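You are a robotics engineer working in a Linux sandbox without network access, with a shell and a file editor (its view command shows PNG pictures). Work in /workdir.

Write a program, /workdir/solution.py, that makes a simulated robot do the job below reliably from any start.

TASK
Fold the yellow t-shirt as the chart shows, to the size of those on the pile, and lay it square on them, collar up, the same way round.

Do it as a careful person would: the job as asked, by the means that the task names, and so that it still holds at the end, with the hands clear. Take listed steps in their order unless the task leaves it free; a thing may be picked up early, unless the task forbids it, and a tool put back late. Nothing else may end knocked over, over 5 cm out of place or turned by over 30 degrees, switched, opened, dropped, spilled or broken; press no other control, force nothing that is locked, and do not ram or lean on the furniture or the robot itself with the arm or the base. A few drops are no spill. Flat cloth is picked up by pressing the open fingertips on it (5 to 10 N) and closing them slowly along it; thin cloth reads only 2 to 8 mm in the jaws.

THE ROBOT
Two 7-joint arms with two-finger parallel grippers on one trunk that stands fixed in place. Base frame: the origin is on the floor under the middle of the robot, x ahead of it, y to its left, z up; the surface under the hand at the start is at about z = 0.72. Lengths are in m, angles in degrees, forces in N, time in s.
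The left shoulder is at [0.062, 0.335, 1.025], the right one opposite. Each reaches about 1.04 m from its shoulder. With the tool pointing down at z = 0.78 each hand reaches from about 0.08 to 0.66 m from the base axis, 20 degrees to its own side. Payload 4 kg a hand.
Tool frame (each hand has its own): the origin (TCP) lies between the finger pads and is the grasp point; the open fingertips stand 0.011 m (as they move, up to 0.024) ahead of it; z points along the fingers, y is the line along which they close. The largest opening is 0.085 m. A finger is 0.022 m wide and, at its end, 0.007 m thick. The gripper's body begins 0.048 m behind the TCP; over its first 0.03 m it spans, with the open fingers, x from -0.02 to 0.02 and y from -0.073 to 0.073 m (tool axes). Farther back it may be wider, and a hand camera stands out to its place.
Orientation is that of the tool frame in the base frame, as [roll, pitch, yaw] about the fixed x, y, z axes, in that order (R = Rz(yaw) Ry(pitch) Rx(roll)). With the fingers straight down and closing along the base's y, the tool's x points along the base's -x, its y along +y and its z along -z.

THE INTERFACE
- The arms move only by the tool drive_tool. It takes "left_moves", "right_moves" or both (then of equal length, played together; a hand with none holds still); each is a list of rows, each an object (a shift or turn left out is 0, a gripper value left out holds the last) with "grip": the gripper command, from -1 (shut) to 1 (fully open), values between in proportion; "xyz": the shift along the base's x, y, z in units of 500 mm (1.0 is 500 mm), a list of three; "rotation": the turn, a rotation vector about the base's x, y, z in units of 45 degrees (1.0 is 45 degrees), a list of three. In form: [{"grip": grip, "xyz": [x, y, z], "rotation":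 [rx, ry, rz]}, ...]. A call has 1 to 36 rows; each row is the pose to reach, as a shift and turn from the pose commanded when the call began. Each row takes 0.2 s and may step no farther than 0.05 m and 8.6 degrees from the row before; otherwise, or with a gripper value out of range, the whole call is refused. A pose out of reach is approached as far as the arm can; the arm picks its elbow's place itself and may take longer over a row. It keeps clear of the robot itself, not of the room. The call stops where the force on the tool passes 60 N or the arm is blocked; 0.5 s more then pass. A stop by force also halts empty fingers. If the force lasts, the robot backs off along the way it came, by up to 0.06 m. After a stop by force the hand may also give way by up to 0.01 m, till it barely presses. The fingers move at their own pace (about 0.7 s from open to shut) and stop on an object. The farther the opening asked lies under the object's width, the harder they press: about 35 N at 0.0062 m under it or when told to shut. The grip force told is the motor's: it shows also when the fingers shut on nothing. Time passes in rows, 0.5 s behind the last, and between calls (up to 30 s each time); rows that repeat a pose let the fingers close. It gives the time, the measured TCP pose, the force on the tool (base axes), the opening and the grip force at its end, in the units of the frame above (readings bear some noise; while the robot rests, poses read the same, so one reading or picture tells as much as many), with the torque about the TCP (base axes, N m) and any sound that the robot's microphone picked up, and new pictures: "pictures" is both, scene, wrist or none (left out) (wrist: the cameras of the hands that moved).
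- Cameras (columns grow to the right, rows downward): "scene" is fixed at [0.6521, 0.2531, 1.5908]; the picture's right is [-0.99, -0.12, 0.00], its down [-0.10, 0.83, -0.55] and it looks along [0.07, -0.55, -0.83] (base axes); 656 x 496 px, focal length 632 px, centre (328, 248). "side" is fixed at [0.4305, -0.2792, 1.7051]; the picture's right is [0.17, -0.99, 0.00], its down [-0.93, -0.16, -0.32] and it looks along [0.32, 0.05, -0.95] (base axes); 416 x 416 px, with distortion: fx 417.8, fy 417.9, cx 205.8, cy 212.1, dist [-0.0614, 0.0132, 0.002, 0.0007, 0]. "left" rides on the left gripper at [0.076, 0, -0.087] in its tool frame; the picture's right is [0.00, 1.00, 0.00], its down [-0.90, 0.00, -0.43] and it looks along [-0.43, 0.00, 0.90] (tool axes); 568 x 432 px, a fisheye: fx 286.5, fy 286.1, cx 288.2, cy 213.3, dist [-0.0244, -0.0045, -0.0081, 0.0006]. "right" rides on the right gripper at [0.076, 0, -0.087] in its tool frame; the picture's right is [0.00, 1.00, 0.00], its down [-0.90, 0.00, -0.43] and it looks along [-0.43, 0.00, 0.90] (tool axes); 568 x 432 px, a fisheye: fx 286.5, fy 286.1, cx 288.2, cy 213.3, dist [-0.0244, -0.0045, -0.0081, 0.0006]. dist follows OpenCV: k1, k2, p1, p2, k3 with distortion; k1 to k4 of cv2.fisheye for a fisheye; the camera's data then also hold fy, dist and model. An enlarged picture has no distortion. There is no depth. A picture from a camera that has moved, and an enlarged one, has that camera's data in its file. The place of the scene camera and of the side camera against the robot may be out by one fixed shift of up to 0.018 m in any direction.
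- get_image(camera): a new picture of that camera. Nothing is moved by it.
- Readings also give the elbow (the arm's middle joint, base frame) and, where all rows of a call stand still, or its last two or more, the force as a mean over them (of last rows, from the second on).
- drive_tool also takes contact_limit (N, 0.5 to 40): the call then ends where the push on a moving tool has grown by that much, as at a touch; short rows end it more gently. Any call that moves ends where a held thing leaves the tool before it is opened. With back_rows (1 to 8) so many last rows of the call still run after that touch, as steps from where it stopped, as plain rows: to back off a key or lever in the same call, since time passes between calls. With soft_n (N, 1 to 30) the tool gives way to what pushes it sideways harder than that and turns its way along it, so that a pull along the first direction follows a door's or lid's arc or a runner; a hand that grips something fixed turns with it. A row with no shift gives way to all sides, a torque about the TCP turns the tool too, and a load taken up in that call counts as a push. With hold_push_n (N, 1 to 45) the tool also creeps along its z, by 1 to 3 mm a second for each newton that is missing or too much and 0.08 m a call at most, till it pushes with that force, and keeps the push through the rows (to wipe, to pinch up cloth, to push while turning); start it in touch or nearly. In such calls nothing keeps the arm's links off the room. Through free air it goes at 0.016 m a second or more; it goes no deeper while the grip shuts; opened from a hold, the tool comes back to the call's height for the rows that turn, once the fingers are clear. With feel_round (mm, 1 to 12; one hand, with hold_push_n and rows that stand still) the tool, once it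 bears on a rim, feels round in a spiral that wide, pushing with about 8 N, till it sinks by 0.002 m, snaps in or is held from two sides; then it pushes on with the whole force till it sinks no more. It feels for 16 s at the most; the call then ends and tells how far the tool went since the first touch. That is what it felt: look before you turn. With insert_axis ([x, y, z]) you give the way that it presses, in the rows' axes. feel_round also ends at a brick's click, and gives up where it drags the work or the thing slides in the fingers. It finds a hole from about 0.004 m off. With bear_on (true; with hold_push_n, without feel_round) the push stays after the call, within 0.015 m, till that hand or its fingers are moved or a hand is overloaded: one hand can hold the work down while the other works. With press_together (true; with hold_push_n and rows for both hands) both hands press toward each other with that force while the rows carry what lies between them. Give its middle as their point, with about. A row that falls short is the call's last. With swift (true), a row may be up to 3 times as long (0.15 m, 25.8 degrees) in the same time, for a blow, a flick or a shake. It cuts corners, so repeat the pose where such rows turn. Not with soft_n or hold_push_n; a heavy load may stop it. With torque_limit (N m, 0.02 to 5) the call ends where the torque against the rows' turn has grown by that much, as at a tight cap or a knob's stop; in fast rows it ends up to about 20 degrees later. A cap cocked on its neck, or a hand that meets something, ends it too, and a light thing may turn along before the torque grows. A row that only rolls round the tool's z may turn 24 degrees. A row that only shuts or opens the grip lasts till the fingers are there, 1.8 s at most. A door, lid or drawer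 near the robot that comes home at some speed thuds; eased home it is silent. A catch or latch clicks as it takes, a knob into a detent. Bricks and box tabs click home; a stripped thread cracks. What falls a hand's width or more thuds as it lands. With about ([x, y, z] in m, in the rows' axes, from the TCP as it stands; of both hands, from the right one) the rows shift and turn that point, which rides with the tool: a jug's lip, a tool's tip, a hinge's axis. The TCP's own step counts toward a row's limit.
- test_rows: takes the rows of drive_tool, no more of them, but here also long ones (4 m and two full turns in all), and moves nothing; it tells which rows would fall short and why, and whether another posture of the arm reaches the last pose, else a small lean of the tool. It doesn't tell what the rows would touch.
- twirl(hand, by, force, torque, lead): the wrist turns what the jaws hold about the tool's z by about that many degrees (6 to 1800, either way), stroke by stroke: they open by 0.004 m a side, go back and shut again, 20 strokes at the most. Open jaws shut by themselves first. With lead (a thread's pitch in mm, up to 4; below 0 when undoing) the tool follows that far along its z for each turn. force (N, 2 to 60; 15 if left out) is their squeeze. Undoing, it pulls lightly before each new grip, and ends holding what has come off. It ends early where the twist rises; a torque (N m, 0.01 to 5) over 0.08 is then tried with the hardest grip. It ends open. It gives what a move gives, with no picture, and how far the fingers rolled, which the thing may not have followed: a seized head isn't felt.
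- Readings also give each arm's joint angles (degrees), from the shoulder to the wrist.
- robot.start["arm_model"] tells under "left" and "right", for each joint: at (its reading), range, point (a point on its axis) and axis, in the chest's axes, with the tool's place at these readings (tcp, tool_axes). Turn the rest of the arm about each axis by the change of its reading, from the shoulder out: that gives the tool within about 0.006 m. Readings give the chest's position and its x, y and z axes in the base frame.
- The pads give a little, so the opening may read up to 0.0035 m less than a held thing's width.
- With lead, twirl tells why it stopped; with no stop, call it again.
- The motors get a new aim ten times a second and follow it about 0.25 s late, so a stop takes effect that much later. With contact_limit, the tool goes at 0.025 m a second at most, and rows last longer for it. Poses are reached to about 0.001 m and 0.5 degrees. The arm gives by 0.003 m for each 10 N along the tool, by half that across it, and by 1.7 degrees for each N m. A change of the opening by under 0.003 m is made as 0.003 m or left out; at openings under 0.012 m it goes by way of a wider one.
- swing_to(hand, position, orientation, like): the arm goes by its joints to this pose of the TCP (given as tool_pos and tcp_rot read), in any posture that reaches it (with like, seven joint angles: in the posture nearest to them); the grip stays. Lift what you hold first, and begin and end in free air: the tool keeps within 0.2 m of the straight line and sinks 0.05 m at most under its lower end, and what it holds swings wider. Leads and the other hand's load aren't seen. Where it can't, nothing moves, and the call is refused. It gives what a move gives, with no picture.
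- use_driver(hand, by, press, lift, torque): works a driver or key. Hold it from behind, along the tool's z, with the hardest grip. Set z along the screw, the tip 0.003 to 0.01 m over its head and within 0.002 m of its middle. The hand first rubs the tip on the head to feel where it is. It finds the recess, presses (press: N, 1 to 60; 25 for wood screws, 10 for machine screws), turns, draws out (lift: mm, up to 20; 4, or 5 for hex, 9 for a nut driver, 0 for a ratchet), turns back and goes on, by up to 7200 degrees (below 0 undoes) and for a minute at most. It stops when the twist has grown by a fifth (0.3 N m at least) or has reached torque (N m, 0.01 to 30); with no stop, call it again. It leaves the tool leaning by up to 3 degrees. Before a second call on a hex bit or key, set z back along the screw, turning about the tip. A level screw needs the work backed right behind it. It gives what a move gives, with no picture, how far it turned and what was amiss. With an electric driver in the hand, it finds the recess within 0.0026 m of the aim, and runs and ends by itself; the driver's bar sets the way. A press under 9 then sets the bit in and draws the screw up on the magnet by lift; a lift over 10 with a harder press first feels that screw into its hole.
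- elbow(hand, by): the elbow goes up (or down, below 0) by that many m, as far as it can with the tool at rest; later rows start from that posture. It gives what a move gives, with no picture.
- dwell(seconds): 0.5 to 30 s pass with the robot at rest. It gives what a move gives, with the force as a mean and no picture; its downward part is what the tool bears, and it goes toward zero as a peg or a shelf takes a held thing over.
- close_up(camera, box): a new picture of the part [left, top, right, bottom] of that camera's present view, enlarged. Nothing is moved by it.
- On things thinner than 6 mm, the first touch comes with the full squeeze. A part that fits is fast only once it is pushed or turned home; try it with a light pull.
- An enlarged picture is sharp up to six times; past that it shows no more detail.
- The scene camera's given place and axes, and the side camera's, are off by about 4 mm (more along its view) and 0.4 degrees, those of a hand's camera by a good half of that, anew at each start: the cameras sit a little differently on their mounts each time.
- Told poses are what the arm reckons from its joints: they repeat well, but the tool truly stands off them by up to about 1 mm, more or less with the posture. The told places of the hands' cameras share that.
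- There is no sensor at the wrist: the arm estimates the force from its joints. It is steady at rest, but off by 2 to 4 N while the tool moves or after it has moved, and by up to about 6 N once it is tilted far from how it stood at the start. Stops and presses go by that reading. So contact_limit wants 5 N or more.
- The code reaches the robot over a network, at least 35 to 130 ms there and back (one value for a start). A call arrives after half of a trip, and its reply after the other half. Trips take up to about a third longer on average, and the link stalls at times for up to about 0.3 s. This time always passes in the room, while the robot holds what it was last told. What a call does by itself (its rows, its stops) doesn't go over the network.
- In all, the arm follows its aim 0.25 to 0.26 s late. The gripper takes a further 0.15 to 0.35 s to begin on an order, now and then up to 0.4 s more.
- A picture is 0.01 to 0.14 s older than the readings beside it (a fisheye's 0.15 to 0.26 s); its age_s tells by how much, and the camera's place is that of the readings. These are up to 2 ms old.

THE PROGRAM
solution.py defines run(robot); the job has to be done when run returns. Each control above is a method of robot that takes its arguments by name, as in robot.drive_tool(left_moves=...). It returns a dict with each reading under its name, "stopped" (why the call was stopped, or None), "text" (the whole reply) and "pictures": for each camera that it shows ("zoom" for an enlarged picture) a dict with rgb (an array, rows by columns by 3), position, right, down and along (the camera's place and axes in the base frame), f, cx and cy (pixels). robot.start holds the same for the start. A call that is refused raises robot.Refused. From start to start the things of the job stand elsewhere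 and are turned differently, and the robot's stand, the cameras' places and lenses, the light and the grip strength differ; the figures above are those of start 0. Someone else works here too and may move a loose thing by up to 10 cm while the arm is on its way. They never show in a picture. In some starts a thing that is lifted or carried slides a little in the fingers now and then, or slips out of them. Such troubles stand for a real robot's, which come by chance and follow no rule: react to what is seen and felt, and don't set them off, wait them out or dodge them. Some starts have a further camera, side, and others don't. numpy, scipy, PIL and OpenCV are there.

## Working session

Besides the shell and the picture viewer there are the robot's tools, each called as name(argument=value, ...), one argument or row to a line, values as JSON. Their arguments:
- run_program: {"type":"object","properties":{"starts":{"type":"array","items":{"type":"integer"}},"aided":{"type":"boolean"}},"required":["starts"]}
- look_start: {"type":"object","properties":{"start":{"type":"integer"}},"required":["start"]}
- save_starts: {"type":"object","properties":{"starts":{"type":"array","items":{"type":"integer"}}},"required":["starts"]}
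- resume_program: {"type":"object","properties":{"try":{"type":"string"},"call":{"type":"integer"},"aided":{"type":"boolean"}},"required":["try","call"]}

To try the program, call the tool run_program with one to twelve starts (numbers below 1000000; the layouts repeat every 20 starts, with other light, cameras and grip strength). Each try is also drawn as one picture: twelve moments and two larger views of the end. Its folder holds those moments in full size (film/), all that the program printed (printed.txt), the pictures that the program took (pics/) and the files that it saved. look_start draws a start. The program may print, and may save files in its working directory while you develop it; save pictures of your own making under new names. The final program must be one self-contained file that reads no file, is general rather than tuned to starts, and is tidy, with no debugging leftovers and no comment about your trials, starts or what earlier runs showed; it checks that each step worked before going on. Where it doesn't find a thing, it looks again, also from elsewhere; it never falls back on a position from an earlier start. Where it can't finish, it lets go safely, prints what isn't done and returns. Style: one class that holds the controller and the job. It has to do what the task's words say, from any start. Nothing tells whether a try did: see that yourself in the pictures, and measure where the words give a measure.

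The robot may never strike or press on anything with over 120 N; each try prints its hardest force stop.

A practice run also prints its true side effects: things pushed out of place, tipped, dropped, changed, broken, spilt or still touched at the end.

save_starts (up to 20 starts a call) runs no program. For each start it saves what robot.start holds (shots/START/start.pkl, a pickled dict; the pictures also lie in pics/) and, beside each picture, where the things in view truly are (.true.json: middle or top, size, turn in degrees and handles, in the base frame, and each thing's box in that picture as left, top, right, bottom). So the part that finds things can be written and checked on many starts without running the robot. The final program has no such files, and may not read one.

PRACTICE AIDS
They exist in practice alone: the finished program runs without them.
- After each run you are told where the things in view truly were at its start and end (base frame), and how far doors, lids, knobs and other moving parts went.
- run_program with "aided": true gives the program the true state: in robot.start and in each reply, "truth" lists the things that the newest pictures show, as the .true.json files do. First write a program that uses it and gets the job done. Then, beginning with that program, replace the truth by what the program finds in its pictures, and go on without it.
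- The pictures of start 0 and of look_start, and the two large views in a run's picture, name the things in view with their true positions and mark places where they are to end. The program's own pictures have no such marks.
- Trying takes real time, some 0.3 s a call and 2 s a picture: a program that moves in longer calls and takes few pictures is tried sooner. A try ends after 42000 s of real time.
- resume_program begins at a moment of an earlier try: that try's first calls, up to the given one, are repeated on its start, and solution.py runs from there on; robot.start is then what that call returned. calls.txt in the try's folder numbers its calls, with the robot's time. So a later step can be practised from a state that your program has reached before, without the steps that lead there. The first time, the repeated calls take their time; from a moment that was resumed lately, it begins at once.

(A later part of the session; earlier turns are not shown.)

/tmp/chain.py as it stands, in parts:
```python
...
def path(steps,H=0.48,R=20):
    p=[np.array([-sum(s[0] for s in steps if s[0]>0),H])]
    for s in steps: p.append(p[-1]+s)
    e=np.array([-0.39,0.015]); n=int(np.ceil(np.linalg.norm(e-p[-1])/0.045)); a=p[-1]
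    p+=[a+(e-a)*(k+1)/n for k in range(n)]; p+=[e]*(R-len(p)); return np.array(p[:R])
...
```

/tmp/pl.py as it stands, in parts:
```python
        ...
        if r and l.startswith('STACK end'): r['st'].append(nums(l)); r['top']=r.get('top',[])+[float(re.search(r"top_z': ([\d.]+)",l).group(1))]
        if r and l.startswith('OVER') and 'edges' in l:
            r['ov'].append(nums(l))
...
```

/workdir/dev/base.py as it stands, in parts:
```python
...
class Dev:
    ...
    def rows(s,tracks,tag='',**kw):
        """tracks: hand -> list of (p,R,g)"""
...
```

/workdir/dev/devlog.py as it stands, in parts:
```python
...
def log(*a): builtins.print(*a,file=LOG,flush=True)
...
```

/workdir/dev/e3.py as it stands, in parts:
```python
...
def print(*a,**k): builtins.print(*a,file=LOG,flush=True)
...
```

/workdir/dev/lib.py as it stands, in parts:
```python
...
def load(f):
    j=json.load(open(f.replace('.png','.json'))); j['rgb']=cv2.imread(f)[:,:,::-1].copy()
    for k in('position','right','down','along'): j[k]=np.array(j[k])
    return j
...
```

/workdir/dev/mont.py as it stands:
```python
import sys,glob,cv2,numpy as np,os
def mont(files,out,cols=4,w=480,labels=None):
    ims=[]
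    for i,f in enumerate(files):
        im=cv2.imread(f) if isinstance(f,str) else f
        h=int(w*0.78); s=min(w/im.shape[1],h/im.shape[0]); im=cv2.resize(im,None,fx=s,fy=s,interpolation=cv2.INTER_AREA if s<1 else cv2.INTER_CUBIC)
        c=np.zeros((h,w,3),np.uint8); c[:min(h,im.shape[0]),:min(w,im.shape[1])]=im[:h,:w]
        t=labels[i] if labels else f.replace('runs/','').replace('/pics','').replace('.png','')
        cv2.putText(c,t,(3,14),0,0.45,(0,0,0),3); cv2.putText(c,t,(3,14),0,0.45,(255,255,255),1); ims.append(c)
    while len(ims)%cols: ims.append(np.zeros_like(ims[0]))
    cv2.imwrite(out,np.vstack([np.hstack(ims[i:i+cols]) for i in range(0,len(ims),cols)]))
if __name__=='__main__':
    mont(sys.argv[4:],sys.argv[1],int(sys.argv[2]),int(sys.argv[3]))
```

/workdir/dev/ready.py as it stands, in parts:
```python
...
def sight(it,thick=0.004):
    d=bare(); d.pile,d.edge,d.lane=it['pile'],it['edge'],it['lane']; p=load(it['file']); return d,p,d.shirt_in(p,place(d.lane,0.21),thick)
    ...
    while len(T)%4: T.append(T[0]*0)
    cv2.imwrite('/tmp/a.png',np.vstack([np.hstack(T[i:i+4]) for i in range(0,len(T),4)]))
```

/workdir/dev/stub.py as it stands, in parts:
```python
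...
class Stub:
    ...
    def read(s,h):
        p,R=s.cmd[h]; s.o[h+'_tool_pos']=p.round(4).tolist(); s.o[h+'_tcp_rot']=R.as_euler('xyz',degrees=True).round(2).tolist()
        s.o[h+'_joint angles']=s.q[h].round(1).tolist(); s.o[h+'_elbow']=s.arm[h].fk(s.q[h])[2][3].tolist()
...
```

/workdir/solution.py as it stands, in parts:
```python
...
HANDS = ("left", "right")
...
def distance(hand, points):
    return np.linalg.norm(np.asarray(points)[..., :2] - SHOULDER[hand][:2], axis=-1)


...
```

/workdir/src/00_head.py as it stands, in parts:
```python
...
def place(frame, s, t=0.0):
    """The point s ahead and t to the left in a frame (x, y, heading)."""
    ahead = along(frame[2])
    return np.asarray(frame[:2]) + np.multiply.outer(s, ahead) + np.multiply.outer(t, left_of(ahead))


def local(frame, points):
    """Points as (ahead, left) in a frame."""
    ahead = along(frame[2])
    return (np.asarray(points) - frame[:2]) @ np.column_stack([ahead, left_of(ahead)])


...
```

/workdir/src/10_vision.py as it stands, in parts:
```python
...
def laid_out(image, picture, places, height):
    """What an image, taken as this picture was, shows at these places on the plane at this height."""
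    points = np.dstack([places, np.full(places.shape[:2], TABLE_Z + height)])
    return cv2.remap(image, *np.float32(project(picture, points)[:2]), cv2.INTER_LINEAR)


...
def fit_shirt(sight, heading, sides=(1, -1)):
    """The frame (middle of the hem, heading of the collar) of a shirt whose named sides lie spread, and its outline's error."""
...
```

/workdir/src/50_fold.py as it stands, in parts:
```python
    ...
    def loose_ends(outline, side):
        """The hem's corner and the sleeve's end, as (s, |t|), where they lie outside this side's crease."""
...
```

```bash
cd /workdir && cat > /tmp/pl2.py <<'EOF'
exec(open('/tmp/pl.py').read().split('for r in R:')[0])
f=lambda *a:' '.join('%4.0f'%(1000*x) for x in a)
for r in sorted([r for r in R if r['st']],key=lambda r:max(r['tr'][1][0],r['tr'][3][0])):
    S=r['st'][0]; C=np.array(S[1:5]); B=C[np.argsort(C[:,0])[:2]]; B=B[np.argsort(-B[:,1])]; Fr=C[np.argsort(C[:,0])[2:]]; Fr=Fr[np.argsort(-Fr[:,1])]
    e=r['ov'][0][2] if len(r['ov'][0][2])==8 else r['ov'][0][1]
    print(r['name'].ljust(8),'pile',r['pile'],'L',f(r['pk'][1][0]),'end l r',f(r['tr'][0][0],r['tr'][2][0]),r['h'],'| back l r',f(*B[:,0]),'front',f(*Fr[:,0]),'slant',r['tr'][1],r['tr'][3],'beh r l',e[:2],'pk',r['pk'][0])
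EOF
python3 /tmp/pl2.py
```

```text
020_79   pile [ 0.613 -0.155  3.608] L  230 end l r   31   39 ['0.016', '0.016'] | back l r -102  -97 front   72  100 slant [ -8. -27.] [-11.  13.] beh r l [-8. -5.] pk [  0.651   0.145 176.5  ]
020_79   pile [ 0.613 -0.155  3.488] L  228 end l r   32   38 ['0.016', '0.016'] | back l r -112  -97 front   82   91 slant [ -8. -27.] [-11.  13.] beh r l [-3. -1.] pk [  0.648   0.143 173.5  ]
021_106  pile [ 0.671 -0.294 20.39 ] L  232 end l r   32   39 ['0.016', '0.016'] | back l r  -88 -105 front  108   95 slant [ -2. -31.] [-1.  7.] beh r l [ -9. -14.] pk [  0.656   0.013 178.   ]
021_102  pile [ 0.727 -0.041 -2.864] L  224 end l r   32   39 ['0.016', '0.016'] | back l r -108 -109 front   92   91 slant [  7. -27.] [ 5. 15.] beh r l [-6. -5.] pk [  0.703   0.253 167.5  ]
020_75   pile [  0.732   0.06  -16.613] L  222 end l r   37   31 ['0.016', '0.016'] | back l r -117  -97 front   88   90 slant [-2. 28.] [12. -9.] beh r l [-4. -0.] pk [  0.649   0.373 166.   ]
021_115  pile [  0.732   0.062 -15.947] L  222 end l r   38   32 ['0.016', '0.016'] | back l r -110  -93 front   99   88 slant [-6. 33.] [12. -9.] beh r l [-5.  1.] pk [  0.649   0.371 166.   ]
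020_72   pile [ 0.722 -0.127 -7.776] L  214 end l r   23   31 ['0.016', '0.016'] | back l r -101 -109 front  104   84 slant [ 13. -26.] [-2. 15.] beh r l [-8. -6.] pk [  0.707   0.195 177.   ]
020_75   pile [  0.733   0.058 -16.773] L  230 end l r   39   32 ['0.016', '0.016'] | back l r -106  -91 front   85   91 slant [-7. 32.] [ 13. -12.] beh r l [-10. -11.] pk [  0.649   0.373 172.   ]
020_94   pile [  0.703   0.063 -31.124] L  228 end l r   39   32 ['0.016', '0.016'] | back l r -110 -118 front   85   83 slant [-11.  25.] [ 13. -10.] beh r l [-13.  -1.] pk [  0.653   0.389 169.5  ]
021_109  pile [ 0.704  0.082 19.727] L  228 end l r   39   32 ['0.016', '0.016'] | back l r -108 -100 front   72   79 slant [18. 22.] [ -9. -16.] beh r l [-7.  0.] pk [  0.711   0.383 165.   ]
020_70   pile [  0.672  -0.329 -12.072] L  212 end l r   22   28 ['0.016', '0.016'] | back l r -111 -102 front   90   95 slant [ 23. -38.] [-9. 13.] beh r l [-8.  1.] pk [  0.654   0.079 180.   ]
021_101  pile [  0.401  -0.529 -27.375] L  229 end l r   32   39 ['0.016', '0.016'] | back l r -102 -117 front   96   69 slant [ 25. -41.] [-11.  15.] beh r l [ 3. -1.] pk [  0.675  -0.238 192.5  ]
020_68   pile [  0.692  -0.275 -19.328] L  222 end l r   32   38 ['0.016', '0.016'] | back l r -109 -110 front   87   93 slant [ 29. -28.] [-8. 13.] beh r l [4. 3.] pk [  0.647   0.038 179.   ]
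021_105  pile [  0.445  -0.473 -44.736] L  227 end l r   32   39 ['0.016', '0.016'] | back l r  -95 -115 front  100   87 slant [ 36. -28.] [-11.  15.] beh r l [ 2. -7.] pk [  0.679  -0.239 195.   ]
021_117  pile [  0.482  -0.433 -53.788] L  231 end l r   31   39 ['0.016', '0.016'] | back l r  -88  -96 front   95   98 slant [ 39. -18.] [-11.  15.] beh r l [-10. -12.] pk [  0.717  -0.201 180.   ]
020_97   pile [  0.497  -0.422 -54.307] L  237 end l r   32   39 ['0.016', '0.016'] | back l r  -92  -98 front   71   97 slant [ 42. -19.] [-11.  15.] beh r l [-2. -7.] pk [  0.725  -0.194 190.5  ]
021_100  pile [  0.693  -0.446 -14.626] L  230 end l r   24   39 ['0.031', '0.016'] | back l r  -67  -79 front  122  106 slant [ 51. -39.] [-0. 12.] beh r l [-23. -31.] pk [  0.655   0.001 175.   ]
021_104  pile [  0.404  -0.586 -54.508] L  234 end l r   15   39 ['0.046', '0.016'] | back l r  -94  -89 front   91   92 slant [ 59. -20.] [-11.  15.] beh r l [-16. -14.] pk [  0.672  -0.235 193.5  ]
020_103  pile [  0.52   -0.564 -40.292] L  227 end l r   14   39 ['0.046', '0.016'] | back l r  -74 -100 front  121   85 slant [ 62. -26.] [-12.  14.] beh r l [-13. -16.] pk [  0.741  -0.321 189.5  ]
021_123  pile [  0.525  -0.569 -40.617] L  225 end l r   15   38 ['0.046', '0.016'] | back l r  -82  -92 front  123   71 slant [ 62. -26.] [-12.  14.] beh r l [-16. -19.] pk [  0.752  -0.317 193.5  ]
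```

```bash
cd /workdir && cat > /tmp/pl3.py <<'EOF'
exec(open('/tmp/pl.py').read().split('for r in R:')[0].replace("<'019'","<'017'").replace("if l.startswith('OVER') and 'edges' in l","if l.startswith('OVER')").replace("if r and l.startswith('OVER') and 'edges' in l","if r and l.startswith('OVER')"))
f=lambda *a:' '.join('%4.0f'%(1000*x) for x in a)
X=[]
for r in R:
    if not r['st']: continue
    S=r['st'][0]; C=np.array(S[1:5]); B=np.sort(C[:,0])[:2].mean()-S[-2][0]; d=max(distance(h,r['pile']) for h in HANDS)
    X.append((d,r['name'],B,max(r['tr'][0][0],r['tr'][2][0]),r['pk'][1][0],S[0][0]-S[-2][0],S[0][1]-S[-2][1],r['w']))
for x in sorted(X): print('%.3f'%x[0],x[1].ljust(8),'back,end,L,centre s,t',f(*x[2:7]),x[7])
EOF
python3 /tmp/pl3.py; for r in 017_start41 018_start61 019_start62 020_start68 021_start100; do grep -h "start, end = -PILE" runs/$r/solution.py; done
```

```text
0.735 017_39   back,end,L,centre s,t -106   35  221  -12    2 [7.9, 6.8]
0.736 020_79   back,end,L,centre s,t -113   38  228  -23    3 [7.2, 7.5]
0.736 020_79   back,end,L,centre s,t -108   39  230  -14    2 [25.5, 7.2]
0.754 020_94   back,end,L,centre s,t -113   39  228  -16   -1 [8.1, 8.3]
0.754 019_74   back,end,L,centre s,t -118   35  224  -29    8 [6.7, 7.9]
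0.759 019_62   back,end,L,centre s,t -109   29  217  -32   10 [5.2, 7.8]
0.763 019_89   back,end,L,centre s,t -108   27  214  -23  -11 [8.4, 7.9]
0.763 021_102  back,end,L,centre s,t -104   39  224   -9    2 [8.9, 5.9]
0.765 021_109  back,end,L,centre s,t -101   39  228   -8   -3 [5.1, 7.6]
0.776 017_55   back,end,L,centre s,t  -92   35  215   -3    5 [8.3, 8.3]
0.777 020_75   back,end,L,centre s,t  -98   39  230  -17   13 [4.9, 13.3]
0.777 020_75   back,end,L,centre s,t -109   37  222  -20   -1 [9.9, 8.1]
0.778 021_115  back,end,L,centre s,t -104   38  222  -19    2 [6.1, 7.6]
0.785 019_71   back,end,L,centre s,t  -97   36  233   -6   -3 [8.8, 8.4]
0.794 019_78   back,end,L,centre s,t -114   35  222  -23    6 [8.4, 6.5]
0.804 020_72   back,end,L,centre s,t -107   31  214  -13    2 [10.2, 8.3]
0.805 018_76   back,end,L,centre s,t -107   36  226  -23    7 [5.9, 10.0]
0.870 020_97   back,end,L,centre s,t  -99   39  237   -9   -8 [8.8, 8.3]
0.870 019_66   back,end,L,centre s,t -108   36  225  -16   -2 [8.0, 8.0]
0.872 021_117  back,end,L,centre s,t  -92   39  231    3    7 [7.7, 8.0]
0.873 021_106  back,end,L,centre s,t  -90   39  232    6   -6 [8.0, 8.0]
0.875 020_68   back,end,L,centre s,t -116   38  222  -21    0 [8.7, 7.2]
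0.888 019_65   back,end,L,centre s,t  -98   35  234   -6   -1 [7.9, 8.8]
0.891 021_105  back,end,L,centre s,t -105   39  227  -12    4 [7.9, 6.7]
0.891 019_167  back,end,L,centre s,t -112   26  214  -20   -6 [8.8, 8.0]
0.896 017_50   back,end,L,centre s,t  -96   35  221   -6    3 [14.9, 7.9]
0.899 020_70   back,end,L,centre s,t -106   28  212  -12   -3 [10.8, 8.6]
0.921 018_61   back,end,L,centre s,t -118   35  223  -23   -2 [8.4, 11.2]
0.924 021_101  back,end,L,centre s,t -108   39  229  -13    4 [8.5, 8.5]
0.931 018_73   back,end,L,centre s,t -103   35  224   -9    6 [9.9, 8.3]
0.932 017_53   back,end,L,centre s,t  -94   34  228   -3    1 [4.7, 8.6]
0.976 017_44   back,end,L,centre s,t -136   34  204  -44  -16 [6.7, 6.5]
0.978 021_104  back,end,L,centre s,t  -90   39  234   -3    8 [9.9, 6.9]
0.980 018_64   back,end,L,centre s,t  -85   34  222   -1    3 [8.5, 10.0]
1.000 017_60   back,end,L,centre s,t  -84   35  225    4   -1 [9.2, 8.5]
1.001 018_80   back,end,L,centre s,t -101   35  227   -9    5 [7.6, 8.8]
1.001 021_100  back,end,L,centre s,t  -73   39  230   14   15 [8.9, 6.7]
1.002 018_83   back,end,L,centre s,t -115   24  212  -31    4 [6.6, 8.8]
1.005 020_103  back,end,L,centre s,t  -88   39  227    0    8 [7.6, 8.5]
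1.012 021_123  back,end,L,centre s,t  -81   38  225    9   10 [8.8, 9.2]
        start, end = -PILE_SIZE[0] / 2 - 0.02, -PILE_SIZE[0] / 2 - 0.005
        start, end = -PILE_SIZE[0] / 2 - 0.028, -PILE_SIZE[0] / 2 - 0.013
        start, end = -PILE_SIZE[0] / 2 - 0.028, -PILE_SIZE[0] / 2 - 0.013
        start, end = -PILE_SIZE[0] / 2 - 0.024, -PILE_SIZE[0] / 2 - 0.009
        start, end = -PILE_SIZE[0] / 2 - 0.024, -PILE_SIZE[0] / 2 - 0.009
```

```bash
cd /workdir && grep -n -E '^(PILE|STRIP|SETBACK|GRIPS|FIT| pinch|  !!)' runs/021_start116/log.txt | cut -c1-300 | sed -n '1,45p' | tail -22; cat > /tmp/hm.py <<'EOF'
import sys; sys.path.insert(0,'/workdir/dev')
from lib import *
nums=lambda s:[np.array(list(map(float,x.split(',')))) for x in re.findall(r'\((-?[\d.]+(?:,-?[\d.]+)+)\)',s)]
for D in sorted(glob.glob('/workdir/runs/0[12][0-9]_start*')):
    if D.split('/')[-1]<'017': continue
    st=None
    for l in open(D+'/log.txt'):
        if l.startswith('PILE '): edge=nums(l)[1]
        if l.startswith('STRIP'): st=nums(l)
        if st and l.startswith(' pinch'):
            hem=local(edge,place(st[0],-st[1][0]/2*np.ones(2),np.array([.07,-.07])))[:,0]
            if hem.min()<.035: print(D[-12:],np.round(1000*hem),re.findall(r'F\S+ w[\d.]+',l))
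            st=None
EOF
python3 /tmp/hm.py
```

```text
21: pinch 9r 114s t=55 R(.507,.317,.729) F(2,0,6) w3.6 J(77,76,28,41,9,53,-78) L(.629,.581,.724) F(2,-1,6) w2.4 J(-36,58,-13,72,3,47,67)
29:GRIPS r f-1 s(58,-1) l f-1 s(10,-0)
31: pinch 9r 88s t=81 R(.643,.270,.731) F(2,3,5) w2.7 J(74,84,33,44,36,41,-101) L(.649,.551,.724) F(2,-1,5) w3.2 J(-25,55,-3,78,-2,37,26)
38:FIT False (-.017,-.006) 3 err 0.0086 hem 0.028
40:GRIPS r f1 s(22,0) l f1 s(10,0)
42: pinch 9r 54s t=107 R(.507,.287,.726) F(2,-0,3) w2.7 J(61,73,-6,39,28,60,-74) L(.505,.578,.724) F(3,-2,5) w3.2 J(-40,46,-11,104,7,22,26)
49:FIT True (.001,.021) -2 err 0.0056 hem 0.005
51:GRIPS r f6 s(28,3) l f-34 s(32,-21)
53: pinch 10r 71s t=132 R(.499,.331,.728) F(-1,-0,5) w2.7 J(65,76,-4,34,34,59,-75) L(.840,.268,.728) F(-1,-2,6) w4.8 J(-21,71,-37,67,20,20,34)
61:GRIPS l f-1 s(28,-0)
63: pinch 10r 64s t=151 L(.831,.615,.728) F(-1,-1,5) w2.4 J(-29,72,-11,45,-4,38,31)
69:GRIPS l f-1 s(20,-0)
71: pinch 10r 62s t=165 L(.542,.595,.726) F(0,2,6) w2.7 J(-43,47,-11,105,-20,13,57)
77:STRIP (.703,.453,-.003) (.419,.167) over (6,9,10,9)
78:GRIPS r f90 s(4,32) l f90 s(4,-14)
80: pinch 11r 96s t=180 R(.524,.396,.729) F(-3,-0,4) w5.3 J(42,82,-43,32,30,44,33) L(.497,.517,.722) F(-43,-4,15) w36.7 J(-19,51,22,95,-40,52,-27)
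81:  !! ['(.524,.396,.726)', '(.524,.516,.722)'] None | left joints allow a turn about the tool's z of: [280.0, -160.0] right joints allow a turn about the tool's z of: [230.0, -150.0]
82:SETBACK an arm fell short
84:  !! ['(.497,.517,.772)', '(.524,.396,.779)'] None | left joints allow a turn about the tool's z of: [280.0, -160.0] right joints allow a turn about the tool's z of: [220.0, -150.0]
95:PILE (.740,.116,1.391) EDGE (.477,.652,-2.426) LANE (.440,.515,4.000) SHIRT (.702,.460)
147:GRIPS r f20 s(58,21) l f-36 s(8,-6)
149: pinch 9r 109s t=416 R(.514,.427,.734) F(-0,1,8) w6.0 J(88,89,49,41,21,32,-93) L(.579,.707,.729) F(0,-3,11) w3.6 J(-54,64,-29,63,20,55,66)
/017_start55 [11. 26.] ['F(-0,0,4) w6.0', 'F(-4,0,5) w4.8']
/018_start76 [ 7. 14.] ['F(-4,-1,4) w5.1', 'F(-3,0,7) w4.1']
/019_start62 [29. 39.] ['F(-3,0,8) w4.8', 'F(-2,0,6) w4.4']
/019_start74 [26. 34.] ['F(-4,-0,4) w5.3', 'F(-1,3,4) w3.2']
/019_start89 [7. 6.] ['F(0,1,2) w5.3', 'F(-2,-1,4) w3.6']
/020_start75 [26. 33.] ['F(-2,-2,2) w5.2', 'F(-3,1,5) w3.5']
/020_start75 [50. 24.] ['F(-1,0,4) w3.2', 'F(-2,1,5) w4.1']
/020_start94 [34. 31.] ['F(-0,1,5) w6.0', 'F(-2,1,4) w3.1']
021_start102 [21. 38.] ['F(-2,-0,3) w4.8', 'F(-1,0,6) w4.4']
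021_start109 [16. 20.] ['F(-3,2,3) w5.1', 'F(1,0,7) w3.6']
021_start114 [21. 36.] ['F(2,-1,3) w7.1', 'F(-2,-2,6) w4.4']
021_start115 [18. 31.] ['F(-2,-2,6) w6.1', 'F(-0,-1,8) w4.7']
021_start116 [16. 16.] ['F(-3,-0,4) w5.3', 'F(-43,-4,15) w36.7']
```

```bash
cd /workdir && sed -n '78,96p' runs/021_start116/log.txt | cut -c1-300
```

```text
GRIPS r f90 s(4,32) l f90 s(4,-14)
 approach 16r 15s t=178 R(.498,.396,.756) F(0,-0,3) w58.0 J(42,77,-42,39,31,42,28) L(.498,.515,.753) F(1,0,1) w58.5 J(-19,47,22,97,-39,51,-26)
 pinch 11r 96s t=180 R(.524,.396,.729) F(-3,-0,4) w5.3 J(42,82,-43,32,30,44,33) L(.497,.517,.722) F(-43,-4,15) w36.7 J(-19,51,22,95,-40,52,-27)
  !! ['(.524,.396,.726)', '(.524,.516,.722)'] None | left joints allow a turn about the tool's z of: [280.0, -160.0] right joints allow a turn about the tool's z of: [230.0, -150.0]
SETBACK an arm fell short
 let_go 5r 48s t=183 L(.524,.517,.773) F(2,0,2) w40.5 J(-17,47,24,92,-38,56,-30) R(.525,.396,.777) F(-1,-0,1) w40.5 J(42,79,-46,30,32,50,32)
  !! ['(.497,.517,.772)', '(.524,.396,.779)'] None | left joints allow a turn about the tool's z of: [280.0, -160.0] right joints allow a turn about the tool's z of: [220.0, -150.0]
 look_from 17r 16s t=187 L(.685,.227,.999) F(1,-0,2) w85.2 J(10,29,4,81,-9,46,16) R(.591,-.230,1.041) F(2,1,1) w85.2 J(-7,27,-29,74,15,71,-11)
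 look_from 5r 5s t=189 L(.560,.172,.997) F(2,-1,1) w85.2 J(22,12,6,112,-3,23,3) R(.596,-.265,1.040) F(0,2,2) w85.2 J(-10,27,-28,75,14,71,-10)
 look_from 5r 7s t=193 L(.631,.056,.999) F(-1,-1,0) w85.2 J(33,29,9,81,-1,45,-8) R(.596,-.264,1.040) F(1,0,0) w85.2 J(-10,27,-28,74,14,71,-10)
 look_from 4r 5s t=196 L(.658,.142,1.059) F(0,-0,1) w85.2 J(22,25,7,75,-5,54,4) R(.596,-.264,1.040) F(1,0,1) w85.2 J(-10,27,-28,74,14,71,-10)
OVER (-4,-6,-17,-10) True 0 67 min
TRUTH cleared open 0.48 top 0.76 own ['(.010,.003)', '(.041,.026)', '(.322,.063)', '(.332,-.027)'] neck (.423,.009)
STACK cleared centre (-.022,.340) corners ['(-.239,.416)', '(-.241,.268)', '(.158,.251)', '(.169,.410)'] neck (.171,.323) {'top_z': 0.76, 'lies_open': 0.48} [('(-.003,-.002)', -1), ('(.007,-.010)', -4)]
 swing 12s t=202 left True (-35,4,-6,96,1,54,-0) 
 swing 10s t=205 right True (40,4,-12,96,1,54,-1) 
 survey 3r 5s t=206 L(.582,.618,1.097) F(-0,-0,-0) w85.2 J(-37,11,-9,101,4,23,-4) R(.441,.129,1.098) F(-1,-0,1) w85.2 J(41,11,-10,101,6,24,-5)
PILE (.740,.116,1.391) EDGE (.477,.652,-2.426) LANE (.440,.515,4.000) SHIRT (.702,.460)
 look_from 7r 11s t=209 L(.551,.449,1.050) F(0,-1,1) w85.2 J(-31,13,-18,94,0,51,10) R(.549,-.103,1.040) F(0,0,2) w85.2 J(25,24,0,75,-1,71,1)
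```

```bash
cd /workdir && cat /tmp/cr.py; python3 /tmp/cr.py | tail -45
```

```text
import sys; sys.path.insert(0,'/workdir/dev')
from ready import *
I=items('017'); R=[]
for i,it in enumerate(I):
    if not it['ready']: continue
    seq=[]
    for x in I[i+1:i+6]:
        if x['tag']!='side' or x['name']!=it['name']: break
        seq.append(x)
    if len(seq)!=2: continue
    d,p,s=sight(it); fr,e=fit_shirt(s,d.lane[2]); s1=sight(seq[0],.007)[2]; s2=sight(seq[1],.007)[2]; fr2=fit_shirt(s1,fr[2],(1,))[0]
    O=[local(fr,x.points) for x in(s,s1,s2)]; n=[local(fr,x['T'][4])[1] for x in(it,*seq)]
    e0=d.loose_ends(O[0],-1); e1=d.loose_ends(local(fr2,s1.points),1)
    if len(e0)<2 or len(e1)<2: continue
    ax=[local(fr,place(fr2,x))[1] for x in(.03,.36)]
    ed=lambda o,side:[np.mean([outermost(o,x+k,side) for k in(-.012,0,.012)]) for x in(.05,.2,.37)]
    row=[*n,*ax,*e0[1],*e1[1],*ed(O[1],-1),*ed(O[2],-1),*ed(O[2],1)]; R.append(dict(name=it['name'],row=np.array(row),it=it,seq=seq))
    f=lambda a:' '.join('%4.0f'%(1000*x) for x in a)
    print(it['name'].ljust(8),'neck',f(row[:3]),'| ax2',f(row[3:5]),'| slv',f(row[5:9]),'| R1',f(row[9:12]),'| R2',f(row[12:15]),'| L2',f(row[15:]))
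A=np.array([r['row'] for r in R])*1000; print(A.mean(0).round(1)); print(A.std(0).round(1)); pickle.dump(R,open('/tmp/cr.pkl','wb'))
017_39   neck   -4   -7   -7 | ax2   -2    6 | slv  335  210  383  157 | R1   89   94   97 | R2   90   94   97 | L2   89   99  100
017_44   neck    4    5    5 | ax2   -0    7 | slv  348  211  340  175 | R1   96   92   90 | R2   91   92   90 | L2   94  101   97
017_48   neck   11   10   10 | ax2   -0   17 | slv  354  196  377  186 | R1   93   91   84 | R2   91   90   83 | L2   95  106  107
017_50   neck    4    3    3 | ax2   -3    9 | slv  330  204  352  194 | R1   96   95   91 | R2   94   94   89 | L2   86   90   93
017_60   neck   -3   -3   -3 | ax2    4   10 | slv  352  188  354  211 | R1   92  100   94 | R2   90  100   98 | L2   91  105  110
018_73   neck  -10  -11  -10 | ax2    2    2 | slv  336  251  372  178 | R1  100   90   86 | R2   98   89   86 | L2   93   96   89
018_80   neck    2   -0    1 | ax2   -1    2 | slv  332  216  359  193 | R1   88   96   97 | R2   89   95   99 | L2   81   84   86
019_167  neck   -7   -7   -7 | ax2   -0    0 | slv  349  197  330  174 | R1   95   95   93 | R2   91   93   91 | L2   91   95   97
019_62   neck   11   10    9 | ax2   -3    4 | slv  353  233  348  188 | R1   91   95   85 | R2   91   94   85 | L2   72   88  103
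019_66   neck   -7   -6   -7 | ax2    3   16 | slv  362  186  367  201 | R1   77   76   71 | R2   77   80   78 | L2   96  109  121
019_71   neck   18   17   14 | ax2    0    4 | slv  350  204  381  191 | R1   94   98   94 | R2   90   95   95 | L2   92  101   91
019_78   neck   -9   -9   -9 | ax2    0    8 | slv  335  208  337  198 | R1  101  102  100 | R2   99  102  100 | L2   96  107  114
019_78   neck    3   -0   -0 | ax2   -5   17 | slv  367  184  352  187 | R1   89   92   86 | R2   89   92   86 | L2   94   99  106
020_68   neck   -5   -4   -5 | ax2   -3    3 | slv  358  186  364  177 | R1   91   94   91 | R2   90   94   91 | L2   76   91   91
020_70   neck   -2   -2   -2 | ax2   -4   -1 | slv  372  189  360  197 | R1   83   86   81 | R2   81   86   82 | L2   80   83   81
020_72   neck  -12  -13  -14 | ax2    6   -3 | slv  335  210  336  223 | R1   86   97  102 | R2   83   95  100 | L2  101  102   94
020_79   neck   -7   -7   -8 | ax2    2    4 | slv  337  194  352  208 | R1   89   99  104 | R2   91   99  107 | L2   83   96  101
020_79   neck    6    4    4 | ax2   -3   13 | slv  356  197  358  199 | R1   92   95   90 | R2   91   95   90 | L2   71   84   92
021_100  neck   -2   -2   -1 | ax2   -2   10 | slv  367  188  374  181 | R1   84   91   88 | R2   88   92   88 | L2   75   88   92
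021_102  neck   -9  -11  -11 | ax2   -9   10 | slv  335  217  368  160 | R1   91   97   99 | R2   87   97   99 | L2   81   90   95
021_106  neck  -11  -10   -9 | ax2   -4   15 | slv  360  200  368  174 | R1   82   75   69 | R2   80   74   69 | L2   78   97  111
021_114  neck    2    1    4 | ax2    1   14 | slv  368  204  378  174 | R1   93  102  110 | R2   91  100  108 | L2  151  114   90
[ -1.3  -2.   -2.   -1.    7.6 349.7 203.4 359.5 187.6  90.6  93.3  90.9  89.2  92.9  91.3  89.3  96.8  98.2]
[ 7.9  7.6  7.4  3.2  5.8 13.2 15.9 15.  15.7  5.7  6.8  9.6  5.1  6.1  9.1 15.8  8.4  9.6]
```

```bash
cd /workdir && cat > /tmp/cr2.py <<'EOF'
import sys; sys.path.insert(0,'/workdir/dev')
from ready import *
R=pickle.load(open('/tmp/cr.pkl','rb')); rows=[]
for r in R:
    if r['name'] not in sys.argv[1:]: continue
    d,p,s=sight(r['it']); fr,e=fit_shirt(s,d.lane[2]); res=0.0013; T=[]
    for k,x in enumerate((r['it'],*r['seq'])):
        p=load(x['file']); S,Tt=np.meshgrid(np.arange(0.47,-0.02,-res),np.arange(0.24,-0.24,-res),indexing='ij'); im=laid_out(p['rgb'][:,:,::-1].copy(),p,place(fr,S,Tt),0.006)
        im=np.clip(im*(210/np.percentile(im[...,2],80)),0,255).astype('u1')
        px=lambda P:np.round((np.array([.24,.47])-np.asarray(P)[:,::-1])/res).astype(np.int32)
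        for t in(.092,-.092): cv2.polylines(im,[px([(0,t),(.44,t)])],False,(255,255,255),1)
        for q in px(local(fr,x['T'])): cv2.circle(im,tuple(map(int,q)),3,(0,0,255),-1)
        if k==0:
            for s_,t in d.loose_ends(local(fr,s.points),-1): cv2.circle(im,tuple(map(int,px([(s_,-t+.022)])[0])),4,(255,0,0),1)
        cv2.putText(im,r['name'],(2,12),0,.45,(0,0,0),1); T.append(im)
    rows.append(np.hstack(T))
cv2.imwrite('/tmp/a.png',np.vstack(rows))
EOF
python3 /tmp/cr2.py 019_66 021_106 021_114 020_70
```

```text
(no output)
```

View /tmp/a.png

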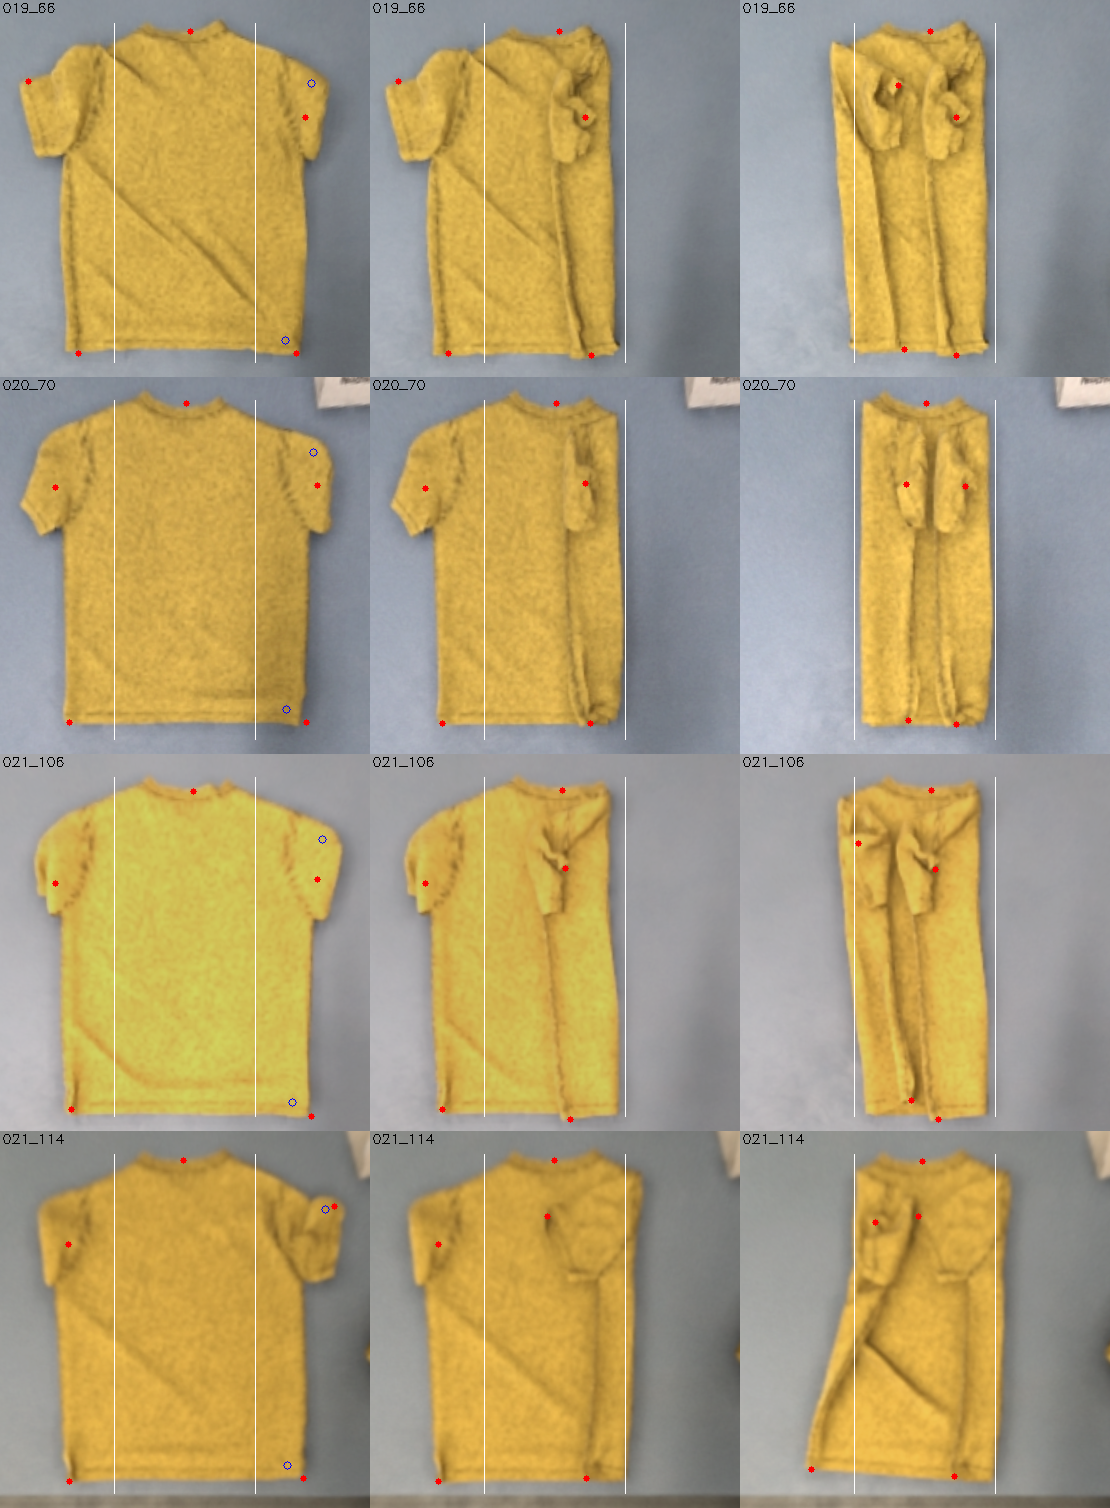

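```bash
cd /workdir && for r in 017_start39 018_start73 019_start62 020_start68 021_start100; do grep -h -E "^SIDE_CREASES|  crease = |^SHORT_S" runs/$r/solution.py; done; cat > /tmp/cr3.py <<'EOF'
import sys; sys.path.insert(0,'/workdir/dev')
from ready import *
R=pickle.load(open('/tmp/cr.pkl','rb')); A=np.array([r['row'] for r in R if r['name']!='021_114'])*1000
for nm,s,t,y in (('right',A[:,5],A[:,6],A[:,9:12]),('left',A[:,7],A[:,8],A[:,15:18]-np.column_stack([A[:,3],A[:,3:5].mean(1),A[:,4]]))):
    for k in (1,2):
        X=np.column_stack([np.ones(len(s)),s-352,t-195]); c=np.linalg.lstsq(X,y[:,k],rcond=None)[0]; print(nm,k,c.round(2),y[:,k].std().round(1),(y[:,k]-X@c).std().round(1))
    print('hem',y[:,0].mean(),y[:,0].std())
L=A[:,15:18]-np.column_stack([A[:,3],A[:,3:5].mean(1),A[:,4]])
print([np.corrcoef(A[:,9+k],L[:,k])[0,1].round(2) for k in range(3)])
EOF
python3 /tmp/cr3.py
```

```text
SIDE_CREASES = {-1: (0.091, 0.100), 1: (0.084, 0.091)}
                crease = SIDE_CREASES[side][not at_hem]
SHORT_SLEEVE = 0.178
SIDE_CREASES = {-1: (0.091, 0.100), 1: (0.084, 0.091)}
                crease = SIDE_CREASES[side][0] if at_hem else SIDE_CREASES[side][1] - np.clip(0.6 * (SHORT_SLEEVE - t), 0, 0.01)
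SHORT_SLEEVE = 0.178
SIDE_CREASES = {-1: (0.091, 0.100), 1: (0.084, 0.091)}
                crease = SIDE_CREASES[side][0] if at_hem else SIDE_CREASES[side][1] - np.clip(0.6 * (SHORT_SLEEVE - t), 0, 0.01)
SHORT_SLEEVE = 0.178
SIDE_CREASES = {-1: (0.091, 0.100), 1: (0.084, 0.091)}
                crease = SIDE_CREASES[side][0] if at_hem else SIDE_CREASES[side][1] - np.clip(0.6 * (SHORT_SLEEVE - t), 0, 0.01)
SHORT_SLEEVE = 0.178
SIDE_CREASES = {-1: (0.091, 0.100), 1: (0.084, 0.091)}
                crease = SIDE_CREASES[side][0] if at_hem else SIDE_CREASES[side][1] - np.clip(0.6 * (SHORT_SLEEVE - t), 0, 0.01)
right 1 [92.52 -0.35 -0.09] 6.7 5.5
right 2 [89.66 -0.62 -0.19] 8.8 5.9
hem 90.47584010805524 5.811981162020205
left 1 [93.27 -0.05  0.02] 6.1 6.1
left 2 [92.8  -0.16  0.06] 7.3 6.7
hem 87.47851087124047 7.174818037061335
[np.float64(0.27), np.float64(0.08), np.float64(-0.02)]
```

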